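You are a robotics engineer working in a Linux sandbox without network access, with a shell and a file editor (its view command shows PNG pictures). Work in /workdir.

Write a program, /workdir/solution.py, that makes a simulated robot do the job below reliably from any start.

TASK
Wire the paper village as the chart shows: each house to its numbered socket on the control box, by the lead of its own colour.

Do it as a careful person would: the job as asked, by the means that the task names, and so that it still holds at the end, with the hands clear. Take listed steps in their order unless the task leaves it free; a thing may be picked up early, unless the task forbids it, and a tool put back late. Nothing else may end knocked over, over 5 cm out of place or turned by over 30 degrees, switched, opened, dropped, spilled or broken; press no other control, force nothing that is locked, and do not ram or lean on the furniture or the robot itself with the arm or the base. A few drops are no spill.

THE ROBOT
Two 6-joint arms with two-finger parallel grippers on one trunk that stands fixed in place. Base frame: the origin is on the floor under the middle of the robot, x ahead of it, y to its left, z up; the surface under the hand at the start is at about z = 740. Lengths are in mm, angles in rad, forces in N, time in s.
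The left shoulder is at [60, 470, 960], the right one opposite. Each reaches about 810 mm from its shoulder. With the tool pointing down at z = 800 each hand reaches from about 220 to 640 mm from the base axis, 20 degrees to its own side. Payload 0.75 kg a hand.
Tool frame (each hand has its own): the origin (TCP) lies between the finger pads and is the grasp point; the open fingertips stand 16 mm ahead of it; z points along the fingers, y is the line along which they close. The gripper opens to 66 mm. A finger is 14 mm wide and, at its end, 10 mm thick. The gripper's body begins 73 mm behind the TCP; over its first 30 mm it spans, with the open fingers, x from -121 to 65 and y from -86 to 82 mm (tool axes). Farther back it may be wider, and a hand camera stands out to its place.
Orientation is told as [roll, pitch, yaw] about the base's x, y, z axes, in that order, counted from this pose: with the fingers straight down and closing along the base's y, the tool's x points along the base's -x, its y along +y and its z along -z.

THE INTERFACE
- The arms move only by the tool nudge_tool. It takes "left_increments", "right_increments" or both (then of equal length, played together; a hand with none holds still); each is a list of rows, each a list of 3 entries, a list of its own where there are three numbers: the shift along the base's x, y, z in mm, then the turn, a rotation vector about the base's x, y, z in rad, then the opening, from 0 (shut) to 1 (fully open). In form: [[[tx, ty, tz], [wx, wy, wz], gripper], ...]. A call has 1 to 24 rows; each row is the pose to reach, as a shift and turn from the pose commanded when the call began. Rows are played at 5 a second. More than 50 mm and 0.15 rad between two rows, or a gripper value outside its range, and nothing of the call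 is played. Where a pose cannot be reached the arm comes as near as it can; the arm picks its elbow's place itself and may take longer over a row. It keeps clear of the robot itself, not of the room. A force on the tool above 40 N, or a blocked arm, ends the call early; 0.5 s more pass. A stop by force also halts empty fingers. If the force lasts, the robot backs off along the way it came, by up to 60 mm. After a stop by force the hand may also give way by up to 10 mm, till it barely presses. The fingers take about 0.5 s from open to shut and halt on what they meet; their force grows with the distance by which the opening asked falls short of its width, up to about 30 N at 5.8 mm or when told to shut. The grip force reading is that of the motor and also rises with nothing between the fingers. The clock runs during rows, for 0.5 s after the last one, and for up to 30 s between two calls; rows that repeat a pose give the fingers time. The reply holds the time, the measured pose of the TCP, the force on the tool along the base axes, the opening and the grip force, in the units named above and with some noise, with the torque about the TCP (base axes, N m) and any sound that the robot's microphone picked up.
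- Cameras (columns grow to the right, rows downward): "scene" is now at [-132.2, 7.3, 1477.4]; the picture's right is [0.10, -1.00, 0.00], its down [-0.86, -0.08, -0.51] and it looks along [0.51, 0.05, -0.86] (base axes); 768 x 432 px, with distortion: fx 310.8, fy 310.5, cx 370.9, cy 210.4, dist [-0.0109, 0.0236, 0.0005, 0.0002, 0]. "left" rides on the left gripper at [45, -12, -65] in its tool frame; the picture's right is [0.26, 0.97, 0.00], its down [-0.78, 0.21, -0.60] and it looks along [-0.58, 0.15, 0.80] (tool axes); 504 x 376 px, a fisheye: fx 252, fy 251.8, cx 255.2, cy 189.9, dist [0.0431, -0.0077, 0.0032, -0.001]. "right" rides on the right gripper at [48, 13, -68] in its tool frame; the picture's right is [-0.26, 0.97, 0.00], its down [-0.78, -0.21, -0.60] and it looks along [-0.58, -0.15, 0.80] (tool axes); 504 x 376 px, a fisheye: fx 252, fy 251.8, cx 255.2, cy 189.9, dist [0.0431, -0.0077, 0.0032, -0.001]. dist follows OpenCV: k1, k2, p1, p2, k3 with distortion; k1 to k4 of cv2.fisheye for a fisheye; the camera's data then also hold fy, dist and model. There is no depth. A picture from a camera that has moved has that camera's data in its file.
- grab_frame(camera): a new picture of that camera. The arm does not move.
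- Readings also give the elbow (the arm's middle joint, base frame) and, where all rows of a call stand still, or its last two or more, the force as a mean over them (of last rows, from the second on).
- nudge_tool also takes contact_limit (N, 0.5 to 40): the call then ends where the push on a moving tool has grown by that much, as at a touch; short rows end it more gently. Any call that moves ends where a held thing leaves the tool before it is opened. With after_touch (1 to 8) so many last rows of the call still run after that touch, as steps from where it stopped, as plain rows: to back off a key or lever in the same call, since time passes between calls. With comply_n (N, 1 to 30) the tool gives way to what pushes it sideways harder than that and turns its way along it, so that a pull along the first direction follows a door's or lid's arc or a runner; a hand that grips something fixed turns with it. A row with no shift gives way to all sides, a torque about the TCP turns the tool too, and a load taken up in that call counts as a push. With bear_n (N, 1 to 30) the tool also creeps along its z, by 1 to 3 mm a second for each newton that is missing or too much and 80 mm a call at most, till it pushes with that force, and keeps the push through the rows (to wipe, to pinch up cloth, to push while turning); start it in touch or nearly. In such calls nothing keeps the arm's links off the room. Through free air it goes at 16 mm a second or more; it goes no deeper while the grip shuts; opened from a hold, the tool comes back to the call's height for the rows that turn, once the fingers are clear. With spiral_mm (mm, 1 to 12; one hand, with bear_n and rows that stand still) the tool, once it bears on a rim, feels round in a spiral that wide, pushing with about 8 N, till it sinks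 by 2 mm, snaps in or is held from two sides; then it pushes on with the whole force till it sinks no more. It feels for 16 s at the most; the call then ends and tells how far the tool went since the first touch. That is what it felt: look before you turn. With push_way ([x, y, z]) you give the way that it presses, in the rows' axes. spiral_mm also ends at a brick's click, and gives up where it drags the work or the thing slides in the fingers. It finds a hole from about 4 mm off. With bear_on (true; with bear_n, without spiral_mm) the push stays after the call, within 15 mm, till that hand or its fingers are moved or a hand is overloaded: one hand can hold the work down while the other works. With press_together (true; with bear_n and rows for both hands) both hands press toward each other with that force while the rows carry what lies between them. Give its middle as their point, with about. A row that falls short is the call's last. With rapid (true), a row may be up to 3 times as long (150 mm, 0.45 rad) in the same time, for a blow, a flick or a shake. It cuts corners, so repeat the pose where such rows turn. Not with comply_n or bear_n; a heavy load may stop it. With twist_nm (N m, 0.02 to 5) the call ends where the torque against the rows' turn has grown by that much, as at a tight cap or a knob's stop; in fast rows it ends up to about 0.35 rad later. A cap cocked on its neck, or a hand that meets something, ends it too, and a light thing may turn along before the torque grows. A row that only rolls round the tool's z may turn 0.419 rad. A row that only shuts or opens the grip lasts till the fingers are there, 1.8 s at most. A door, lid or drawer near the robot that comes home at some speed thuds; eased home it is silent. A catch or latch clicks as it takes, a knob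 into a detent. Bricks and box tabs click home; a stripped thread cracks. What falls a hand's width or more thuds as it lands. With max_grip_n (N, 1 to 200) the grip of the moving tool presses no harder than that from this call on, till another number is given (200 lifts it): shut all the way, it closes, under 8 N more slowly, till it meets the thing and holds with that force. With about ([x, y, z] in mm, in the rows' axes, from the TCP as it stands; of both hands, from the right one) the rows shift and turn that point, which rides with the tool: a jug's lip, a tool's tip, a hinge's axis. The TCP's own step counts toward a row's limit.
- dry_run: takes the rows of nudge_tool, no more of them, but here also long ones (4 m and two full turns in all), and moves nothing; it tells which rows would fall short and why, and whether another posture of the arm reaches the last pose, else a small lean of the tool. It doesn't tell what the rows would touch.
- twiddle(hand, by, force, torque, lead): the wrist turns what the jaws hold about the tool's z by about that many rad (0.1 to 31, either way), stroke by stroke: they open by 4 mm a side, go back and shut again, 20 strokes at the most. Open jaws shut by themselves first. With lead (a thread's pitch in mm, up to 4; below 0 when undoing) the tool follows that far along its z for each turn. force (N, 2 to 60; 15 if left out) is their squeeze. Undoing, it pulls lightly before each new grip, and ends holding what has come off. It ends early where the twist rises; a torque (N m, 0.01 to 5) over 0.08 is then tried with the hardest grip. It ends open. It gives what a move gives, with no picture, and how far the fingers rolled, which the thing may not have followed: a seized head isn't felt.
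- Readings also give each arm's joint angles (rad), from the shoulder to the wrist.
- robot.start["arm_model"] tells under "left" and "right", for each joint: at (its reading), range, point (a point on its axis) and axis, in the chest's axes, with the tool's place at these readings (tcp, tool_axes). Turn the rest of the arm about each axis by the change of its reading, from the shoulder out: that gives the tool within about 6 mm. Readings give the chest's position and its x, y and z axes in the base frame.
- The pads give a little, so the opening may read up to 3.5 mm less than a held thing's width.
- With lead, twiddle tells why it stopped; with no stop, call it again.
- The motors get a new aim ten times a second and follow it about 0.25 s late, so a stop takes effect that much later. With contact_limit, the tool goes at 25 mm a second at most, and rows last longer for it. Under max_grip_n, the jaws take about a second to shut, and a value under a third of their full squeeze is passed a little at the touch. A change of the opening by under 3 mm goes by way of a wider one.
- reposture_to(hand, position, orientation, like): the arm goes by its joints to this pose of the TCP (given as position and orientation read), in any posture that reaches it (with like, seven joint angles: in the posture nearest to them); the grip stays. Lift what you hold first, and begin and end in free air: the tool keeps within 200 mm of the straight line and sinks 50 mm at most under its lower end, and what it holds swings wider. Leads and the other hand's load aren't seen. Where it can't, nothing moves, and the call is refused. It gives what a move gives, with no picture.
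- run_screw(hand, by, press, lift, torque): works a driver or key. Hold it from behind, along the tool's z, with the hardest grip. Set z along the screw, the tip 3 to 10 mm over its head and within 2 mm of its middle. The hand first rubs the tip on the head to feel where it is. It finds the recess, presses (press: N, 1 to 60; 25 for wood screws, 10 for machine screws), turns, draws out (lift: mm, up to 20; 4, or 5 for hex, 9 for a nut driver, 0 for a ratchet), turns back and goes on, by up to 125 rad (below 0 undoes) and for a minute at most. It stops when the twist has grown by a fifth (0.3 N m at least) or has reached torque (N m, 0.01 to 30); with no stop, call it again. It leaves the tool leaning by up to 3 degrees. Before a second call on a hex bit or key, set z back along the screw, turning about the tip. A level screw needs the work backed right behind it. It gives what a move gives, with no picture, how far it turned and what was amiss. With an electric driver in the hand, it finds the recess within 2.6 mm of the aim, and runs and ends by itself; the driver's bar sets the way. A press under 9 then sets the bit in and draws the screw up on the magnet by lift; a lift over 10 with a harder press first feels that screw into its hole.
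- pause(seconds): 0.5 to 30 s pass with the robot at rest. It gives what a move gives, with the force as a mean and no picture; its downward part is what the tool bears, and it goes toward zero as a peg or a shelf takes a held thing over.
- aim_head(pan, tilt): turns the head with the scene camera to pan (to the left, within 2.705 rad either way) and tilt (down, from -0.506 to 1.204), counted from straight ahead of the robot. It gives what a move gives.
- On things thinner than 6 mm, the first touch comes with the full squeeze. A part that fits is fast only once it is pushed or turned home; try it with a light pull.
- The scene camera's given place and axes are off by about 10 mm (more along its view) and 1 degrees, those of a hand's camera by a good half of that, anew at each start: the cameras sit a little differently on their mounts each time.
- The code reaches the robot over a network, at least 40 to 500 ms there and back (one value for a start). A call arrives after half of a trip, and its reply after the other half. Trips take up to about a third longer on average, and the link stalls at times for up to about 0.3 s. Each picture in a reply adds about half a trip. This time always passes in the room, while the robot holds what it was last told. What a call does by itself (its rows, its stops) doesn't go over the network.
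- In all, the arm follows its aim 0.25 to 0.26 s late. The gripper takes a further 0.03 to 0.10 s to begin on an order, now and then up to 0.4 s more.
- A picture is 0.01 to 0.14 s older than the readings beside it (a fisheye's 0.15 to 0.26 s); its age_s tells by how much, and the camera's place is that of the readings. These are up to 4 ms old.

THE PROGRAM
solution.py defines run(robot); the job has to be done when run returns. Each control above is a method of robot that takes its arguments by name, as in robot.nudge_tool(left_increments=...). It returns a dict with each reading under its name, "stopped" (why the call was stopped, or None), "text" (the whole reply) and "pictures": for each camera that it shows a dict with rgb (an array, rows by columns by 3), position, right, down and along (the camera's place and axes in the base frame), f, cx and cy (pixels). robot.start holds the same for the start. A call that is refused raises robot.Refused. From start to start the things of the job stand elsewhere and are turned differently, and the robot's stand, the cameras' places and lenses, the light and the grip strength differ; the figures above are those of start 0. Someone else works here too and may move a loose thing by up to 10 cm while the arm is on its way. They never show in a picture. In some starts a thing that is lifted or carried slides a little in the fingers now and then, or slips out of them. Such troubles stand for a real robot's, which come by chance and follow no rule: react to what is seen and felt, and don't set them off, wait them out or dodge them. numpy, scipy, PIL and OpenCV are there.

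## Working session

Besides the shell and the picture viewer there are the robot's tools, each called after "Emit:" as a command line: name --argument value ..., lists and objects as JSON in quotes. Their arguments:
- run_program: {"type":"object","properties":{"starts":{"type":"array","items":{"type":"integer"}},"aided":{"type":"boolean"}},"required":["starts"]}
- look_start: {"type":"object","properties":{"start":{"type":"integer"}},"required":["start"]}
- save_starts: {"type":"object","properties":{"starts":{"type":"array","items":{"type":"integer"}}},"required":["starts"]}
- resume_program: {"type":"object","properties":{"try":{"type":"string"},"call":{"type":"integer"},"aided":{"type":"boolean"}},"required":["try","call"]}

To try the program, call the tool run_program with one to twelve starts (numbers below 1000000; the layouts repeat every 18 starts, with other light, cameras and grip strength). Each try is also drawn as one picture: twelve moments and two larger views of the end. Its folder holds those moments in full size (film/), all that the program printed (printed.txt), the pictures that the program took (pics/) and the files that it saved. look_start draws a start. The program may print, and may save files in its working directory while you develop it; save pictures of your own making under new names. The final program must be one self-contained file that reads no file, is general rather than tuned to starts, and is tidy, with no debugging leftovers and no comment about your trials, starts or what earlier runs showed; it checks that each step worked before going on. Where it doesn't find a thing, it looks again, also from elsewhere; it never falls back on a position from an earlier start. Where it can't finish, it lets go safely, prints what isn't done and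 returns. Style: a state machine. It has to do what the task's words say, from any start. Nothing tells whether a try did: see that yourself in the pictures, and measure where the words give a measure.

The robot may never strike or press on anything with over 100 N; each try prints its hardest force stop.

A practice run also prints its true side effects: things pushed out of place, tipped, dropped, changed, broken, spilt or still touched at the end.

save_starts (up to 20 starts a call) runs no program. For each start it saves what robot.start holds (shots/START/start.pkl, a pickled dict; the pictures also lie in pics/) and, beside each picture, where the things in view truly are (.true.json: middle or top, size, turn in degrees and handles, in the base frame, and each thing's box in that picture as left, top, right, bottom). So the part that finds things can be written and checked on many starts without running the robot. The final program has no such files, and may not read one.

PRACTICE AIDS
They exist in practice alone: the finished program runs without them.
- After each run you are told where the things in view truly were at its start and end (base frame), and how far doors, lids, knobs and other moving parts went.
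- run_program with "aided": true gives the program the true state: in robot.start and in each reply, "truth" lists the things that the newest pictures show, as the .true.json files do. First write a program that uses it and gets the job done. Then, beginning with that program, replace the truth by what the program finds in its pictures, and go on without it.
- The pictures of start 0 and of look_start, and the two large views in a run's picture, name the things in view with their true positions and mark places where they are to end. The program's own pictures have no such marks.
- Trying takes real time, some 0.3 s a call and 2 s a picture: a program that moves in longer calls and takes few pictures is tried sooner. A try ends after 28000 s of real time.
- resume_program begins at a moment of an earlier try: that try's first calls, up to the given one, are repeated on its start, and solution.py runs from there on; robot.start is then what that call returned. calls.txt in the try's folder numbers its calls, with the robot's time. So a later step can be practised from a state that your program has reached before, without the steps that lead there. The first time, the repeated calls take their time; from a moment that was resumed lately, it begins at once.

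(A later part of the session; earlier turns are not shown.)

View /workdir/dev/v/h.png

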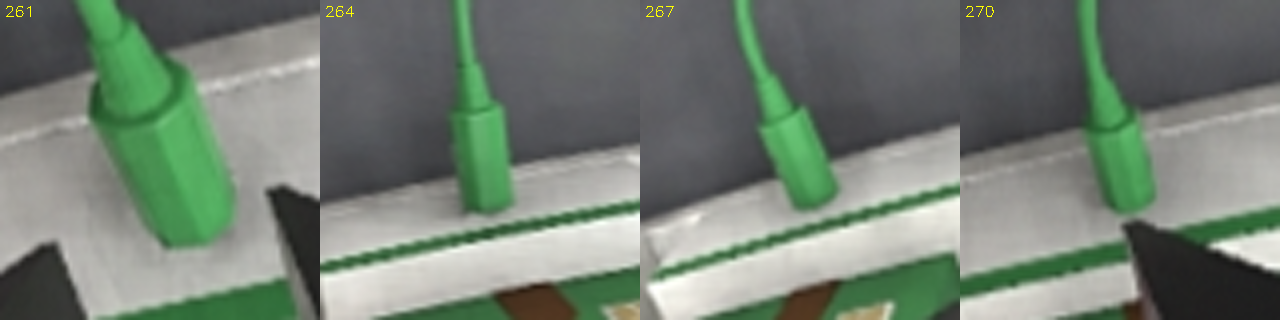

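Emit:
run_program --starts '[174,175,176,177,178,179,180,181,182,183,184,185]'

```text
start 174: the program ran to its end; ended at 7 s after 3 calls; force stops 0; side effects: none; picture: runs/045_start174/film.png
truly, at the start (base frame, mm): green lead middle [228.0, -221.0, 743.0]; green plug middle [224.0, 42.0, 746.0], turned 1.0 degrees; green plug middle [232.0, -484.0, 746.0], turned 1.0 degrees; red lead middle [405.0, -272.0, 743.0]; red plug middle [440.0, -11.0, 747.0], turned -8.0 degrees; red plug middle [366.0, -533.0, 747.0], turned -8.0 degrees; pink lead middle [312.0, -182.0, 743.0]; pink plug middle [330.0, 80.0, 746.0], turned -4.0 degrees; pink plug middle [293.0, -444.0, 746.0], turned -4.0 degrees; yellow lead middle [403.0, -238.0, 743.0]; yellow plug middle [382.0, 11.0, 746.0], turned 2.0 degrees; yellow plug middle [419.0, -484.0, 747.0], turned -20.0 degrees; blue lead middle [391.0, -150.0, 744.0]; blue plug middle [394.0, 111.0, 746.0], turned -5.0 degrees; blue plug middle [381.0, -410.0, 750.0], turned 4.0 degrees
truly, at the end (base frame, mm): green lead middle [228.0, -221.0, 743.0]; green plug middle [224.0, 42.0, 746.0], turned 1.0 degrees; green plug middle [232.0, -484.0, 746.0], turned 1.0 degrees; red lead middle [405.0, -272.0, 743.0]; red plug middle [440.0, -11.0, 747.0], turned -8.0 degrees; red plug middle [366.0, -533.0, 747.0], turned -8.0 degrees; pink lead middle [312.0, -182.0, 743.0]; pink plug middle [330.0, 80.0, 746.0], turned -4.0 degrees; pink plug middle [293.0, -444.0, 746.0], turned -4.0 degrees; yellow lead middle [403.0, -238.0, 743.0]; yellow plug middle [382.0, 11.0, 746.0], turned 2.0 degrees; yellow plug middle [419.0, -484.0, 747.0], turned -20.0 degrees; blue lead middle [391.0,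 -150.0, 744.0]; blue plug middle [394.0, 111.0, 746.0], turned -5.0 degrees; blue plug middle [381.0, -410.0, 750.0], turned 4.0 degrees; wiring chart middle [730.0, -85.0, 903.0], turned -82.0 degrees
hindered: a hand didn't get where it was sent
hindered: stopped in row 10 (left hand): the arm was blocked; the commanded pose is now the measured one
hindered: a hand didn't get where it was sent
not done: couldn't make out the village and its chart; nothing is wired

start 175: the program ran to its end; ended at 559 s after 303 calls; force stops 0; side effects: none; picture: runs/045_start175/film.png
truly, at the start (base frame, mm): green lead middle [283.0, 64.0, 743.0]; green plug middle [320.0, 324.0, 746.0], turned -8.0 degrees; green plug middle [246.0, -196.0, 747.0], turned -7.0 degrees; red lead middle [259.0, -117.0, 743.0]; red plug middle [274.0, 144.0, 746.0], turned -3.0 degrees; red plug middle [251.0, -378.0, 746.0], turned -1.0 degrees; pink lead middle [290.0, -57.0, 743.0]; pink plug middle [317.0, 204.0, 746.0], turned -6.0 degrees; pink plug middle [262.0, -319.0, 746.0], turned -6.0 degrees; yellow lead middle [374.0, -125.0, 743.0]; yellow plug middle [359.0, 137.0, 746.0], turned 3.0 degrees; yellow plug middle [389.0, -388.0, 746.0], turned 3.0 degrees; blue lead middle [426.0, -95.0, 743.0]; blue plug middle [420.0, 168.0, 746.0], turned 1.0 degrees; blue plug middle [431.0, -357.0, 746.0], turned 1.0 degrees
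truly, at the end (base frame, mm): green lead middle [344.0, -102.0, 753.0]; green plug middle [458.0, 46.0, 774.0], turned -92.0 degrees; green plug middle [458.0, -260.0, 774.0], turned 93.0 degrees; red lead middle [342.0, 128.0, 757.0]; red plug middle [458.0, 280.0, 773.0], turned -87.0 degrees; red plug middle [458.0, -26.0, 774.0], turned 73.0 degrees; pink lead middle [362.0, -181.0, 756.0]; pink plug middle [458.0, 10.0, 774.0], turned -90.0 degrees; pink plug middle [457.0, -370.0, 773.0], turned 98.0 degrees; yellow lead middle [381.0, 46.0, 755.0]; yellow plug middle [458.0, 170.0, 774.0], turned 93.0 degrees; yellow plug middle [457.0, 81.0, 774.0], turned -86.0 degrees; blue lead middle [363.0, -31.0, 754.0]; blue plug middle [457.0, -62.0, 774.0], turned -94.0 degrees; blue plug middle [458.0, -150.0, 774.0], turned 88.0 degrees; wiring chart middle [742.0, -151.0, 903.0], turned -101.0 degrees
houses: red yellow blue green pink - sockets 1 to 5: yellow green pink red blue
green lead: plug not gripped
done: every house is wired to its socket

start 176: the program ran to its end; ended at 651 s after 361 calls; force stops 0; side effects: none; picture: runs/045_start176/film.png
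truly, at the start (base frame, mm): green lead middle [245.0, 5.0, 743.0]; green plug middle [262.0, 267.0, 746.0], turned -4.0 degrees; green plug middle [227.0, -257.0, 746.0], turned -4.0 degrees; red lead middle [301.0, -127.0, 743.0]; red plug middle [277.0, 135.0, 746.0], turned 5.0 degrees; red plug middle [324.0, -389.0, 746.0], turned 5.0 degrees; pink lead middle [376.0, -153.0, 743.0]; pink plug middle [327.0, 103.0, 746.0], turned 22.0 degrees; pink plug middle [382.0, -414.0, 746.0], turned -3.0 degrees; yellow lead middle [428.0, 61.0, 743.0]; yellow plug middle [378.0, 314.0, 746.0], turned 4.0 degrees; yellow plug middle [453.0, -193.0, 746.0], turned -11.0 degrees; blue lead middle [408.0, -59.0, 743.0]; blue plug middle [411.0, 200.0, 746.0], turned 8.0 degrees; blue plug middle [414.0, -319.0, 746.0], turned 3.0 degrees; wiring chart middle [704.0, -179.0, 903.0], turned -84.0 degrees
truly, at the end (base frame, mm): green lead middle [342.0, -103.0, 755.0]; green plug middle [458.0, 46.0, 774.0], turned -92.0 degrees; green plug middle [458.0, -260.0, 774.0], turned -117.0 degrees; red lead middle [346.0, 110.0, 756.0]; red plug middle [458.0, 280.0, 774.0], turned -96.0 degrees; red plug middle [458.0, -26.0, 774.0], turned 87.0 degrees; pink lead middle [366.0, -179.0, 752.0]; pink plug middle [457.0, 11.0, 774.0], turned -101.0 degrees; pink plug middle [458.0, -370.0, 774.0], turned 89.0 degrees; yellow lead middle [361.0, 77.0, 756.0]; yellow plug middle [458.0, 170.0, 774.0], turned -93.0 degrees; yellow plug middle [458.0, 83.0, 774.0], turned 87.0 degrees; blue lead middle [339.0, -59.0, 756.0]; blue plug middle [458.0, -62.0, 774.0], turned 90.0 degrees; blue plug middle [458.0, -150.0, 774.0], turned 91.0 degrees; wiring chart middle [704.0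, -179.0, 903.0], turned -84.0 degrees
houses: red yellow blue green pink - sockets 1 to 5: yellow green pink red blue
done: every house is wired to its socket

start 177: the program ran to its end; ended at 535 s after 296 calls; force stops 0; side effects: none; picture: runs/045_start177/film.png
truly, at the start (base frame, mm): green lead middle [326.0, 12.0, 743.0]; green plug middle [377.0, 266.0, 746.0], turned -8.0 degrees; green plug middle [277.0, -244.0, 746.0], turned -11.0 degrees; red lead middle [311.0, -84.0, 743.0]; red plug middle [327.0, 176.0, 746.0], turned -13.0 degrees; red plug middle [299.0, -344.0, 746.0], turned -7.0 degrees; pink lead middle [377.0, -110.0, 743.0]; pink plug middle [384.0, 152.0, 746.0], turned -1.0 degrees; pink plug middle [369.0, -373.0, 746.0], turned -1.0 degrees; yellow lead middle [414.0, -173.0, 743.0]; yellow plug middle [436.0, 89.0, 746.0], turned -5.0 degrees; yellow plug middle [392.0, -435.0, 746.0], turned -5.0 degrees; blue lead middle [481.0, -26.0, 743.0]; blue plug middle [482.0, 236.0, 746.0], turned 0.0 degrees; blue plug middle [480.0, -289.0, 746.0], turned 0.0 degrees
truly, at the end (base frame, mm): green lead middle [394.0, -148.0, 754.0]; green plug middle [508.0, -4.0, 774.0], turned -91.0 degrees; green plug middle [508.0, -310.0, 774.0], turned 87.0 degrees; red lead middle [392.0, 70.0, 756.0]; red plug middle [508.0, 230.0, 774.0], turned -90.0 degrees; red plug middle [508.0, -76.0, 774.0], turned 90.0 degrees; pink lead middle [417.0, -227.0, 755.0]; pink plug middle [507.0, -39.0, 774.0], turned -93.0 degrees; pink plug middle [508.0, -420.0, 774.0], turned 90.0 degrees; yellow lead middle [417.0, -2.0, 755.0]; yellow plug middle [508.0, 120.0, 774.0], turned 91.0 degrees; yellow plug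 middle [507.0, 31.0, 774.0], turned 92.0 degrees; blue lead middle [404.0, -90.0, 754.0]; blue plug middle [508.0, -112.0, 774.0], turned -90.0 degrees; blue plug middle [508.0, -200.0, 774.0], turned 91.0 degrees
houses: red yellow blue green pink - sockets 1 to 5: yellow green pink red blue
done: every house is wired to its socket

start 178: the program ran to its end; ended at 652 s after 364 calls; force stops 0; side effects: none; picture: runs/045_start178/film.png
truly, at the start (base frame, mm): green lead middle [236.0, -100.0, 743.0]; green plug middle [224.0, 162.0, 746.0], turned 3.0 degrees; green plug middle [248.0, -363.0, 746.0], turned 3.0 degrees; red lead middle [398.0, 65.0, 744.0]; red plug middle [344.0, 320.0, 746.0], turned 10.0 degrees; red plug middle [460.0, -188.0, 747.0], turned 5.0 degrees; pink lead middle [392.0, -134.0, 743.0]; pink plug middle [442.0, 114.0, 746.0], turned 2.0 degrees; pink plug middle [362.0, -390.0, 746.0], turned -9.0 degrees; yellow lead middle [354.0, -55.0, 743.0]; yellow plug middle [350.0, 208.0, 747.0], turned 1.0 degrees; yellow plug middle [355.0, -318.0, 746.0], turned -2.0 degrees; blue lead middle [428.0, -74.0, 743.0]; blue plug middle [406.0, 188.0, 746.0], turned 3.0 degrees; blue plug middle [435.0, -335.0, 746.0], turned 4.0 degrees
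truly, at the end (base frame, mm): green lead middle [341.0, -107.0, 754.0]; green plug middle [458.0, 46.0, 774.0], turned -90.0 degrees; green plug middle [457.0, -260.0, 773.0], turned 109.0 degrees; red lead middle [341.0, 125.0, 754.0]; red plug middle [458.0, 280.0, 774.0], turned -90.0 degrees; red plug middle [458.0, -26.0, 774.0], turned -90.0 degrees; pink lead middle [371.0, -170.0, 751.0]; pink plug middle [458.0, 10.0, 773.0], turned -86.0 degrees; pink plug middle [458.0, -370.0, 774.0], turned 89.0 degrees; yellow lead middle [332.0, 92.0, 752.0]; yellow plug middle [458.0, 170.0, 774.0], turned -86.0 degrees; yellow plug middle [457.0, 81.0, 774.0], turned -85.0 degrees; blue lead middle [336.0, -67.0, 753.0]; blue plug middle [457.0, -62.0, 774.0], turned -91.0 degrees; blue plug middle [458.0, -150.0, 774.0], turned 87.0 degrees
houses: red yellow blue green pink - sockets 1 to 5: yellow green pink red blue
red lead: another lead came up with the plug
push ended early: stopped in row 7 (left hand): the arm was blocked; the commanded pose is now the measured one
done: every house is wired to its socket

start 179: the program ran to its end; ended at 609 s after 291 calls; force stops 0; side effects: none; picture: runs/045_start179/film.png
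truly, at the start (base frame, mm): green lead middle [360.0, -141.0, 743.0]; green plug middle [405.0, 117.0, 746.0], turned -20.0 degrees; green plug middle [345.0, -403.0, 746.0], turned -1.0 degrees; red lead middle [248.0, -27.0, 743.0]; red plug middle [271.0, 235.0, 746.0], turned -5.0 degrees; red plug middle [225.0, -288.0, 746.0], turned -5.0 degrees; pink lead middle [323.0, 63.0, 743.0]; pink plug middle [311.0, 323.0, 747.0], turned 2.0 degrees; pink plug middle [322.0, -196.0, 747.0], turned -12.0 degrees; yellow lead middle [329.0, -14.0, 743.0]; yellow plug middle [357.0, 247.0, 747.0], turned -4.0 degrees; yellow plug middle [311.0, -276.0, 747.0], turned -4.0 degrees; blue lead middle [422.0, 59.0, 743.0]; blue plug middle [415.0, 322.0, 746.0], turned 2.0 degrees; blue plug middle [428.0, -203.0, 746.0], turned 2.0 degrees
truly, at the end (base frame, mm): green lead middle [348.0, -129.0, 753.0]; green plug middle [458.0, 46.0, 774.0], turned -91.0 degrees; green plug middle [458.0, -260.0, 774.0], turned 89.0 degrees; red lead middle [342.0, 125.0, 756.0]; red plug middle [458.0, 280.0, 774.0], turned -91.0 degrees; red plug middle [458.0, -27.0, 774.0], turned 85.0 degrees; pink lead middle [371.0, -163.0, 757.0]; pink plug middle [458.0, 10.0, 774.0], turned -94.0 degrees; pink plug middle [458.0, -370.0, 774.0], turned -90.0 degrees; yellow lead middle [351.0, 61.0, 756.0]; yellow plug middle [458.0, 170.0, 774.0], turned -91.0 degrees; yellow plug middle [457.0, 81.0, 774.0], turned -69.0 degrees; blue lead middle [347.0, -45.0, 756.0]; blue plug middle [457.0, -62.0, 774.0], turned -92.0 degrees; blue plug middle [458.0, -150.0, 774.0], turned -90.0 degrees; wiring chart middle [697.0, -121.0, 903.0], turned -91.0 degrees
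houses: red yellow blue green pink - sockets 1 to 5: yellow green pink red blue
done: every house is wired to its socket

start 180: the program ran to its end; ended at 664 s after 359 calls; force stops 0; side effects: none; picture: runs/045_start180/film.png
truly, at the start (base frame, mm): green lead middle [228.0, -10.0, 743.0]; green plug middle [230.0, 253.0, 746.0], turned 0.0 degrees; green plug middle [226.0, -273.0, 746.0], turned 0.0 degrees; red lead middle [382.0, -164.0, 743.0]; red plug middle [422.0, 94.0, 746.0], turned -1.0 degrees; red plug middle [331.0, -421.0, 746.0], turned -11.0 degrees; pink lead middle [370.0, 73.0, 743.0]; pink plug middle [421.0, 330.0, 747.0], turned -9.0 degrees; pink plug middle [316.0, -182.0, 746.0], turned -2.0 degrees; yellow lead middle [323.0, -30.0, 743.0]; yellow plug middle [291.0, 229.0, 746.0], turned 10.0 degrees; yellow plug middle [372.0, -288.0, 746.0], turned 6.0 degrees; blue lead middle [432.0, -84.0, 743.0]; blue plug middle [443.0, 179.0, 746.0], turned -1.0 degrees; blue plug middle [421.0, -346.0, 746.0], turned -2.0 degrees; wiring chart middle [683.0, -9.0, 903.0], turned -91.0 degrees
truly, at the end (base frame, mm): green lead middle [342.0, -103.0, 754.0]; green plug middle [458.0, 46.0, 774.0], turned -91.0 degrees; green plug middle [458.0, -260.0, 773.0], turned -100.0 degrees; red lead middle [369.0, 86.0, 759.0]; red plug middle [458.0, 280.0, 774.0], turned 91.0 degrees; red plug middle [458.0, -26.0, 774.0], turned 90.0 degrees; pink lead middle [378.0, -158.0, 761.0]; pink plug middle [458.0, 10.0, 774.0], turned -91.0 degrees; pink plug middle [458.0, -370.0, 774.0], turned -90.0 degrees; yellow lead middle [382.0, 38.0, 765.0]; yellow plug middle [458.0, 170.0, 774.0], turned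 -90.0 degrees; yellow plug middle [457.0, 81.0, 774.0], turned -89.0 degrees; blue lead middle [354.0, -42.0, 755.0]; blue plug middle [458.0, -62.0, 774.0], turned -89.0 degrees; blue plug middle [457.0, -150.0, 774.0], turned 89.0 degrees; wiring chart middle [683.0, -9.0, 903.0], turned -91.0 degrees
houses: red yellow blue green pink - sockets 1 to 5: yellow green pink red blue
blue lead: plug not gripped
blue lead: plug lies badly in the fingers
pink lead: plug lies badly in the fingers
done: every house is wired to its socket

start 181: the program ran to its end; ended at 525 s after 291 calls; force stops 0; side effects: none; picture: runs/045_start181/film.png
truly, at the start (base frame, mm): green lead middle [250.0, 18.0, 743.0]; green plug middle [257.0, 280.0, 746.0], turned -1.0 degrees; green plug middle [244.0, -245.0, 746.0], turned -1.0 degrees; red lead middle [310.0, -199.0, 743.0]; red plug middle [262.0, 57.0, 746.0], turned 23.0 degrees; red plug middle [327.0, -460.0, 747.0], turned 3.0 degrees; pink lead middle [308.0, 7.0, 743.0]; pink plug middle [305.0, 269.0, 747.0], turned 2.0 degrees; pink plug middle [280.0, -252.0, 747.0], turned -21.0 degrees; yellow lead middle [380.0, -169.0, 743.0]; yellow plug middle [352.0, 93.0, 746.0], turned 6.0 degrees; yellow plug middle [409.0, -430.0, 746.0], turned 6.0 degrees; blue lead middle [432.0, -75.0, 743.0]; blue plug middle [433.0, 188.0, 746.0], turned 0.0 degrees; blue plug middle [431.0, -337.0, 746.0], turned 0.0 degrees; wiring chart middle [705.0, -58.0, 903.0], turned -90.0 degrees
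truly, at the end (base frame, mm): green lead middle [344.0, -96.0, 755.0]; green plug middle [458.0, 46.0, 774.0], turned -92.0 degrees; green plug middle [458.0, -260.0, 774.0], turned 109.0 degrees; red lead middle [356.0, 98.0, 759.0]; red plug middle [458.0, 280.0, 774.0], turned -89.0 degrees; red plug middle [458.0, -26.0, 774.0], turned 90.0 degrees; pink lead middle [372.0, -162.0, 767.0]; pink plug middle [458.0, 10.0, 774.0], turned -93.0 degrees; pink plug middle [458.0, -370.0, 774.0], turned 89.0 degrees; yellow lead middle [361.0, 48.0, 763.0]; yellow plug middle [458.0, 170.0, 774.0], turned -91.0 degrees; yellow plug middle [457.0, 81.0, 774.0], turned 95.0 degrees; blue lead middle [361.0, -71.0, 759.0]; blue plug middle [457.0, -61.0, 774.0], turned -92.0 degrees; blue plug middle [458.0, -150.0, 774.0], turned 136.0 degrees; wiring chart middle [705.0, -58.0, 903.0], turned -90.0 degrees
houses: red yellow blue green pink - sockets 1 to 5: yellow green pink red blue
done: every house is wired to its socket

start 182: the program ran to its end; ended at 568 s after 304 calls; force stops 0; side effects: none; picture: runs/045_start182/film.png
truly, at the start (base frame, mm): green lead middle [242.0, -161.0, 743.0]; green plug middle [247.0, 102.0, 746.0], turned -1.0 degrees; green plug middle [238.0, -424.0, 746.0], turned -1.0 degrees; red lead middle [322.0, -11.0, 743.0]; red plug middle [313.0, 249.0, 746.0], turned 4.0 degrees; red plug middle [348.0, -271.0, 746.0], turned 9.0 degrees; pink lead middle [285.0, -83.0, 743.0]; pink plug middle [307.0, 178.0, 746.0], turned -5.0 degrees; pink plug middle [262.0, -345.0, 746.0], turned -5.0 degrees; yellow lead middle [347.0, -149.0, 743.0]; yellow plug middle [354.0, 112.0, 746.0], turned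 5.0 degrees; yellow plug middle [332.0, -411.0, 746.0], turned -2.0 degrees; blue lead middle [408.0, 10.0, 743.0]; blue plug middle [386.0, 272.0, 746.0], turned 5.0 degrees; blue plug middle [430.0, -252.0, 746.0], turned 5.0 degrees
truly, at the end (base frame, mm): green lead middle [342.0, -155.0, 754.0]; green plug middle [458.0, -4.0, 774.0], turned -91.0 degrees; green plug middle [458.0, -310.0, 774.0], turned -105.0 degrees; red lead middle [352.0, 51.0, 754.0]; red plug middle [458.0, 230.0, 774.0], turned -90.0 degrees; red plug middle [458.0, -76.0, 774.0], turned 87.0 degrees; pink lead middle [365.0, -228.0, 755.0]; pink plug middle [457.0, -39.0, 774.0], turned -94.0 degrees; pink plug middle [458.0, -420.0, 774.0], turned 90.0 degrees; yellow lead middle [354.0, 11.0, 764.0]; yellow plug middle [458.0, 120.0, 774.0], turned -91.0 degrees; yellow plug middle [458.0, 32.0, 774.0], turned 88.0 degrees; blue lead middle [359.0, -84.0, 755.0]; blue plug middle [458.0, -112.0, 774.0], turned -90.0 degrees; blue plug middle [458.0, -200.0, 774.0], turned -89.0 degrees
houses: red yellow blue green pink - sockets 1 to 5: yellow green pink red blue
green lead: plug lies badly in the fingers
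done: every house is wired to its socket

start 183: the program ran to its end; ended at 571 s after 288 calls; force stops 0; side effects: none; picture: runs/045_start183/film.png
truly, at the start (base frame, mm): green lead middle [238.0, -16.0, 743.0]; green plug middle [228.0, 247.0, 746.0], turned 3.0 degrees; green plug middle [250.0, -278.0, 746.0], turned 3.0 degrees; red lead middle [354.0, 42.0, 744.0]; red plug middle [396.0, 301.0, 746.0], turned -11.0 degrees; red plug middle [294.0, -211.0, 747.0], turned -13.0 degrees; pink lead middle [293.0, -23.0, 743.0]; pink plug middle [272.0, 239.0, 746.0], turned 5.0 degrees; pink plug middle [317.0, -284.0, 746.0], turned 5.0 degrees; yellow lead middle [348.0, 4.0, 743.0]; yellow plug middle [327.0, 264.0, 746.0], turned 3.0 degrees; yellow plug middle [355.0, -255.0, 746.0], turned 0.0 degrees; blue lead middle [433.0, -19.0, 743.0]; blue plug middle [435.0, 243.0, 746.0], turned 0.0 degrees; blue plug middle [431.0, -282.0, 746.0], turned 0.0 degrees
truly, at the end (base frame, mm): green lead middle [342.0, -105.0, 754.0]; green plug middle [458.0, 46.0, 774.0], turned -90.0 degrees; green plug middle [458.0, -260.0, 774.0], turned -34.0 degrees; red lead middle [355.0, 99.0, 753.0]; red plug middle [458.0, 280.0, 774.0], turned -91.0 degrees; red plug middle [458.0, -26.0, 774.0], turned 90.0 degrees; pink lead middle [364.0, -181.0, 754.0]; pink plug middle [458.0, 10.0, 774.0], turned -90.0 degrees; yellow lead middle [344.0, 74.0, 753.0]; yellow plug middle [458.0, 170.0, 774.0], turned -89.0 degrees; yellow plug middle [457.0, 81.0, 774.0], turned -54.0 degrees; blue lead middle [360.0, -36.0, 753.0]; blue plug middle [457.0, -61.0, 774.0], turned -92.0 degrees; blue plug middle [458.0, -150.0,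 774.0], turned 90.0 degrees
houses: red yellow blue green pink - sockets 1 to 5: yellow green pink red blue
push ended early: stopped in row 7 (right hand): the arm was blocked; the commanded pose is now the measured one
done: every house is wired to its socket

start 184: the program ran to its end; ended at 577 s after 290 calls; force stops 0; side effects: none; picture: runs/045_start184/film.png
truly, at the start (base frame, mm): green lead middle [237.0, 3.0, 743.0]; green plug middle [236.0, 266.0, 746.0], turned 1.0 degrees; green plug middle [239.0, -260.0, 746.0], turned 1.0 degrees; red lead middle [280.0, -10.0, 743.0]; red plug middle [280.0, 253.0, 746.0], turned 0.0 degrees; red plug middle [281.0, -273.0, 746.0], turned 0.0 degrees; pink lead middle [318.0, -95.0, 743.0]; pink plug middle [320.0, 168.0, 746.0], turned 0.0 degrees; pink plug middle [315.0, -358.0, 746.0], turned 0.0 degrees; yellow lead middle [360.0, -55.0, 743.0]; yellow plug middle [354.0, 208.0, 746.0], turned 2.0 degrees; yellow plug middle [367.0, -317.0, 746.0], turned 2.0 degrees; blue lead middle [433.0, -66.0, 743.0]; blue plug middle [429.0, 196.0, 746.0], turned 1.0 degrees; blue plug middle [437.0, -329.0, 746.0], turned 1.0 degrees
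truly, at the end (base frame, mm): green lead middle [341.0, -103.0, 756.0]; green plug middle [458.0, 46.0, 774.0], turned -92.0 degrees; green plug middle [457.0, -260.0, 775.0], turned -83.0 degrees; red lead middle [342.0, 123.0, 754.0]; red plug middle [458.0, 280.0, 774.0], turned -89.0 degrees; red plug middle [458.0, -26.0, 774.0], turned 90.0 degrees; pink lead middle [369.0, -164.0, 756.0]; pink plug middle [458.0, 10.0, 774.0], turned -91.0 degrees; yellow lead middle [373.0, 42.0, 755.0]; yellow plug middle [458.0, 170.0, 773.0], turned -82.0 degrees; yellow plug middle [458.0, 82.0, 774.0], turned 90.0 degrees; blue lead middle [355.0, -40.0, 755.0]; blue plug middle [457.0, -61.0, 774.0], turned -91.0 degrees; blue plug middle [458.0, -150.0, 774.0], turned 90.0 degrees; wiring chart middle [697.0, -18.0, 903.0], turned -88.0 degrees
houses: red yellow blue green pink - sockets 1 to 5: yellow green pink red blue
green lead: plug didn't go in
done: every house is wired to its socket

start 185: the program ran to its end; ended at 891 s after 396 calls; force stops 0; side effects: none; picture: runs/045_start185/film.png
truly, at the start (base frame, mm): green lead middle [337.0, -179.0, 743.0]; green plug middle [301.0, 82.0, 746.0], turned 8.0 degrees; green plug middle [373.0, -439.0, 746.0], turned 8.0 degrees; red lead middle [404.0, -230.0, 743.0]; red plug middle [345.0, 27.0, 747.0], turned 11.0 degrees; red plug middle [465.0, -486.0, 746.0], turned 13.0 degrees; pink lead middle [397.0, 36.0, 744.0]; pink plug middle [427.0, 296.0, 746.0], turned -6.0 degrees; pink plug middle [369.0, -224.0, 746.0], turned -1.0 degrees; yellow lead middle [399.0, -90.0, 744.0]; yellow plug middle [423.0, 169.0, 747.0], turned -1.0 degrees; yellow plug middle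 [381.0, -350.0, 747.0], turned -3.0 degrees; blue lead middle [446.0, -76.0, 743.0]; blue plug middle [455.0, 186.0, 746.0], turned -2.0 degrees; blue plug middle [440.0, -339.0, 746.0], turned 1.0 degrees
truly, at the end (base frame, mm): green lead middle [392.0, -156.0, 755.0]; green plug middle [507.0, -5.0, 774.0], turned -91.0 degrees; green plug middle [508.0, -310.0, 774.0], turned 90.0 degrees; red lead middle [434.0, 34.0, 763.0]; red plug middle [508.0, 230.0, 774.0], turned -83.0 degrees; red plug middle [508.0, -76.0, 774.0], turned 91.0 degrees; pink lead middle [421.0, -214.0, 756.0]; pink plug middle [507.0, -40.0, 774.0], turned -91.0 degrees; yellow lead middle [406.0, 9.0, 753.0]; yellow plug middle [508.0, 120.0, 774.0], turned 89.0 degrees; yellow plug middle [507.0, 31.0, 774.0], turned 92.0 degrees; blue lead middle [382.0, -125.0, 750.0]; blue plug middle [508.0, -112.0, 774.0], turned -90.0 degrees; blue plug middle [508.0, -200.0, 774.0], turned 92.0 degrees
houses: red yellow blue green pink - sockets 1 to 5: yellow green pink red blue
red lead: another lead came up with the plug
done: every house is wired to its socket
```

```bash
cd /workdir; ls runs | tail -20; cat runs/045_start174/printed.txt; cat runs/045_start174/calls.txt; cat dev/parts/p2*.py
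```

```text
043_start166
043_start167
043_start168
043_start169
043_start170
043_start171
043_start172
043_start173
045_start174
045_start175
045_start176
045_start177
045_start178
045_start179
045_start180
045_start181
045_start182
045_start183
045_start184
045_start185
hindered: a hand didn't get where it was sent
hindered: stopped in row 10 (left hand): the arm was blocked; the commanded pose is now the measured one
hindered: a hand didn't get where it was sent
not done: couldn't make out the village and its chart; nothing is wired
1 3.0 s nudge_tool
2 6.3 s nudge_tool
3 7.2 s nudge_tool


# ---------------------------------------------------------------- the arms

JOINT_PLAY = np.array([4.8, 12.5, 7.0, 2.0, 2.5, 4.5]) / 1000
JOINT_STIFFNESS = np.array([65.0, 300.0, 230.0, 55.0, 110.0, 15.0]) * 1000
SAG = 9.0
FULL_OPENING = 66.0


def picture_frame(picture):
    axes = np.array([picture["right"], picture["down"], picture["along"]], float).T
    return np.array(picture["position"], float), Rotation.from_matrix(axes).as_matrix()


def route(poses, step):
    """Poses along straight lines through the given ones, a row apart."""
    path = []
    for a, b in zip(poses, poses[1:]):
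        count = int(np.ceil(max(np.linalg.norm((b - a)[:3]) / step, np.abs(b - a)[3:].sum() / 0.11, 1)))
        path.extend(np.linspace(a, b, count + 1)[1:])


class Arm:
    """One arm: its readings, and the corrections that lead from them to the true hand and camera."""

    def __init__(self, side, start):
        self.side = side
        self.sign = 1.0 if side == "left" else -1.0
        self.chain = Chain(start["arm_model"][side], np.array(start["chest position"]))
        self.lens = Lens(start["pictures"][side])
        self.errors = np.zeros(12)
        self.fingers = None
        self.sightings = []
        self.white = np.ones(3)
        self.lag = np.zeros(6)
        self.windup = np.zeros(6)
        self.opening = FULL_OPENING
        self.read(start)
        tcp, tool = self.chain.forward(self.joints)
        place, axes = picture_frame(start["pictures"][side])
        self.mount_place, self.mount_axes = (place - tcp) @ tool, tool.T @ axes
        self.aim = self.pose()
        self.bearing = np.zeros(3)

    def forget_corrections(self):
        self.errors = np.zeros(12)
        self.white = np.ones(3)
        self.aim = self.pose()

    def read(self, reply):
        tool = Rotation.from_euler("xyz", reply[self.side + "_orientation"]).as_matrix() @ FINGERS_DOWN
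        self.joints = self.chain.inverse(np.array(reply[self.side + "_position"]), tool)[0]
        self.width = reply[self.side + "_gripper_width"]
        self.force = np.array(reply[self.side + "_wrist_force"])
        twist, kink = reply[self.side + "_joint angles"][4:6]
        self.turned_over = abs(twist) > 2.2 or kink < 0

    def joints_of_picture(self, picture):
        place, axes = picture_frame(picture)
        tool = axes @ self.mount_axes.T
        return self.chain.inverse(place - tool @ self.mount_place, tool)[0]

    def mount(self, errors):
        """The camera's place and axes in the tool frame. Errors are six joint offsets, a shift and a turn."""
        return self.mount_place + errors[6:9], turn(errors[9:12]) @ self.mount_axes

    def camera(self, joints, errors):
        tcp, tool = self.chain.forward(joints + errors[:6])
        place, axes = self.mount(errors)
        return tcp + tool @ place, tool @ axes

    def unwound(self, pose):
        """The pose with the heading that lies within the travel of the last joint."""
        joints = self.solve(pose)[0]
        near = self.sign * (joints[5] - joints[0])
        return np.r_[pose[:3], near + wrap(pose[3] - near), pose[4:]]

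    def frame(self):
        return self.chain.forward(self.joints + self.errors[:6])

    def pose(self):
        return self.unwound(pose_of(*self.frame()))

    def solve(self, poses):
        """Joint readings for true poses, and the reach left over."""
        joints, spare = self.chain.inverse(*frame_of(poses))
        return joints - self.errors[:6], spare

    def reaches(self, poses):
        """Whether the poses lie within the joints' travel, with the wrist bent to its usual side of straight."""
        joints, spare = self.solve(poses)
        within = (joints > self.chain.range[:, 0] + 0.06) & (joints < self.chain.range[:, 1] - 0.06)
        twist, kink = joints[..., 3], joints[..., 4]
        return within.all(-1) & (kink > 0.25) & (kink * np.cos(twist) > 0.07) & (spare > 12)

    def is_astray(self):
        miss = self.pose() - self.aim
        return self.turned_over or np.linalg.norm(miss[:3]) > 40 or np.abs(wrap(miss[3:])).max() > 0.25

    def origin(self):
        """The pose from which the next motion counts.

        It is the true one, less the part of the miss that is mere tremor, and the aim along the way that it bears.
        """
        pose = self.pose()
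        miss = (self.aim - pose)[:3]
        tremor = np.clip(0.35 * miss, -1.5, 1.5)
        return shifted(pose, tremor + (miss - tremor) @ self.bearing * self.bearing)

    def note_stop(self):
        """A stop makes the measured pose the commanded one, from which the arm would sag."""
        self.lag = self.solve(shifted(self.pose(), -SAG * UP))[0] - self.joints
        self.windup = np.zeros(6)
        self.aim = self.pose()

    def within_a_row(self, start, goal):
        """The joint angles as near to the goal as one row may lead from the start."""
        tcp, tool = self.chain.forward(np.array([start, goal]))
        turned = Rotation.from_matrix(tool[1] @ tool[0].T).magnitude()
        return start + (goal - start) / max(1, np.linalg.norm(tcp[1] - tcp[0]) / 48, turned / 0.145)

    def rows(self, path, bearing, forces):
        """Rows along the path. Each joint is led by its play, and by its give under the force along the bearing."""
        before = self.solve(self.origin())[0]
        commands = [before + self.lag + self.windup]
        for joints, force in zip(self.solve(path)[0], np.broadcast_to(forces, len(path))):
            levers = (self.chain.forward(joints + 1e-4 * np.eye(6))[0] - self.chain.forward(joints)[0]) / 1e-4
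            self.windup = levers @ bearing * force / JOINT_STIFFNESS
            self.lag = np.clip(self.lag + 6 * (joints - before), -JOINT_PLAY, JOINT_PLAY)
            commands.append(self.within_a_row(commands[-1], joints + self.lag + self.windup))
            before = joints
        self.aim, self.bearing = path[-1], bearing
        tcp, tool = self.chain.forward(np.array(commands))
        turns = Rotation.from_matrix(tool[1:] @ tool[0].T).as_rotvec()
        return [[(p - tcp[0]).tolist(), w.tolist(), self.opening / FULL_OPENING] for p, w in zip(tcp[1:], turns)]
```

View /workdir/runs/045_start174/film.png

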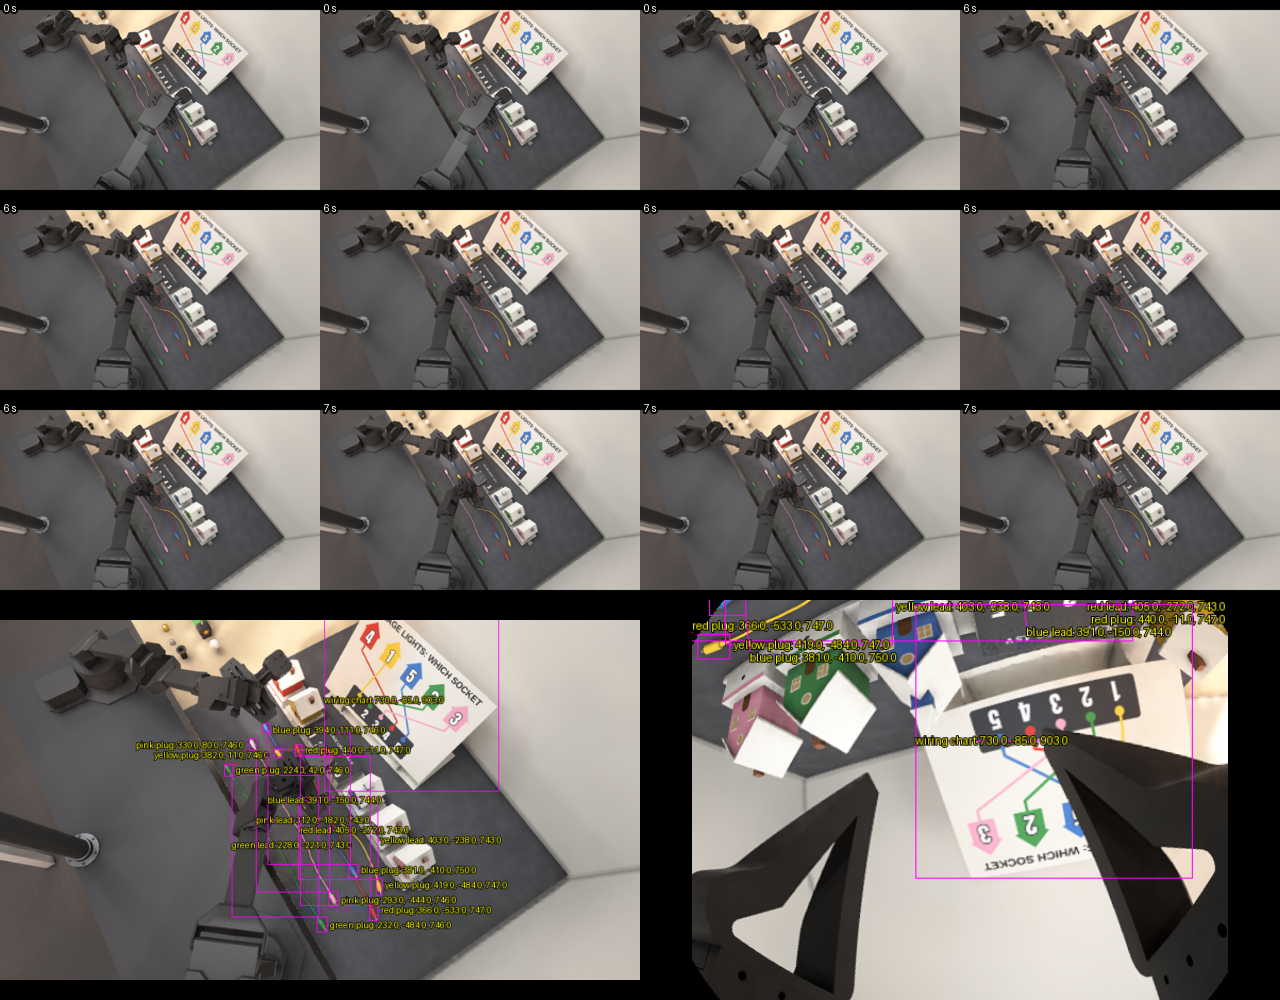

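Emit:
save_starts --starts '[174]'

```text
shots/174: start.pkl, pics/000_scene.true.json, pics/000_right.true.json, pics/000_left.true.json
```

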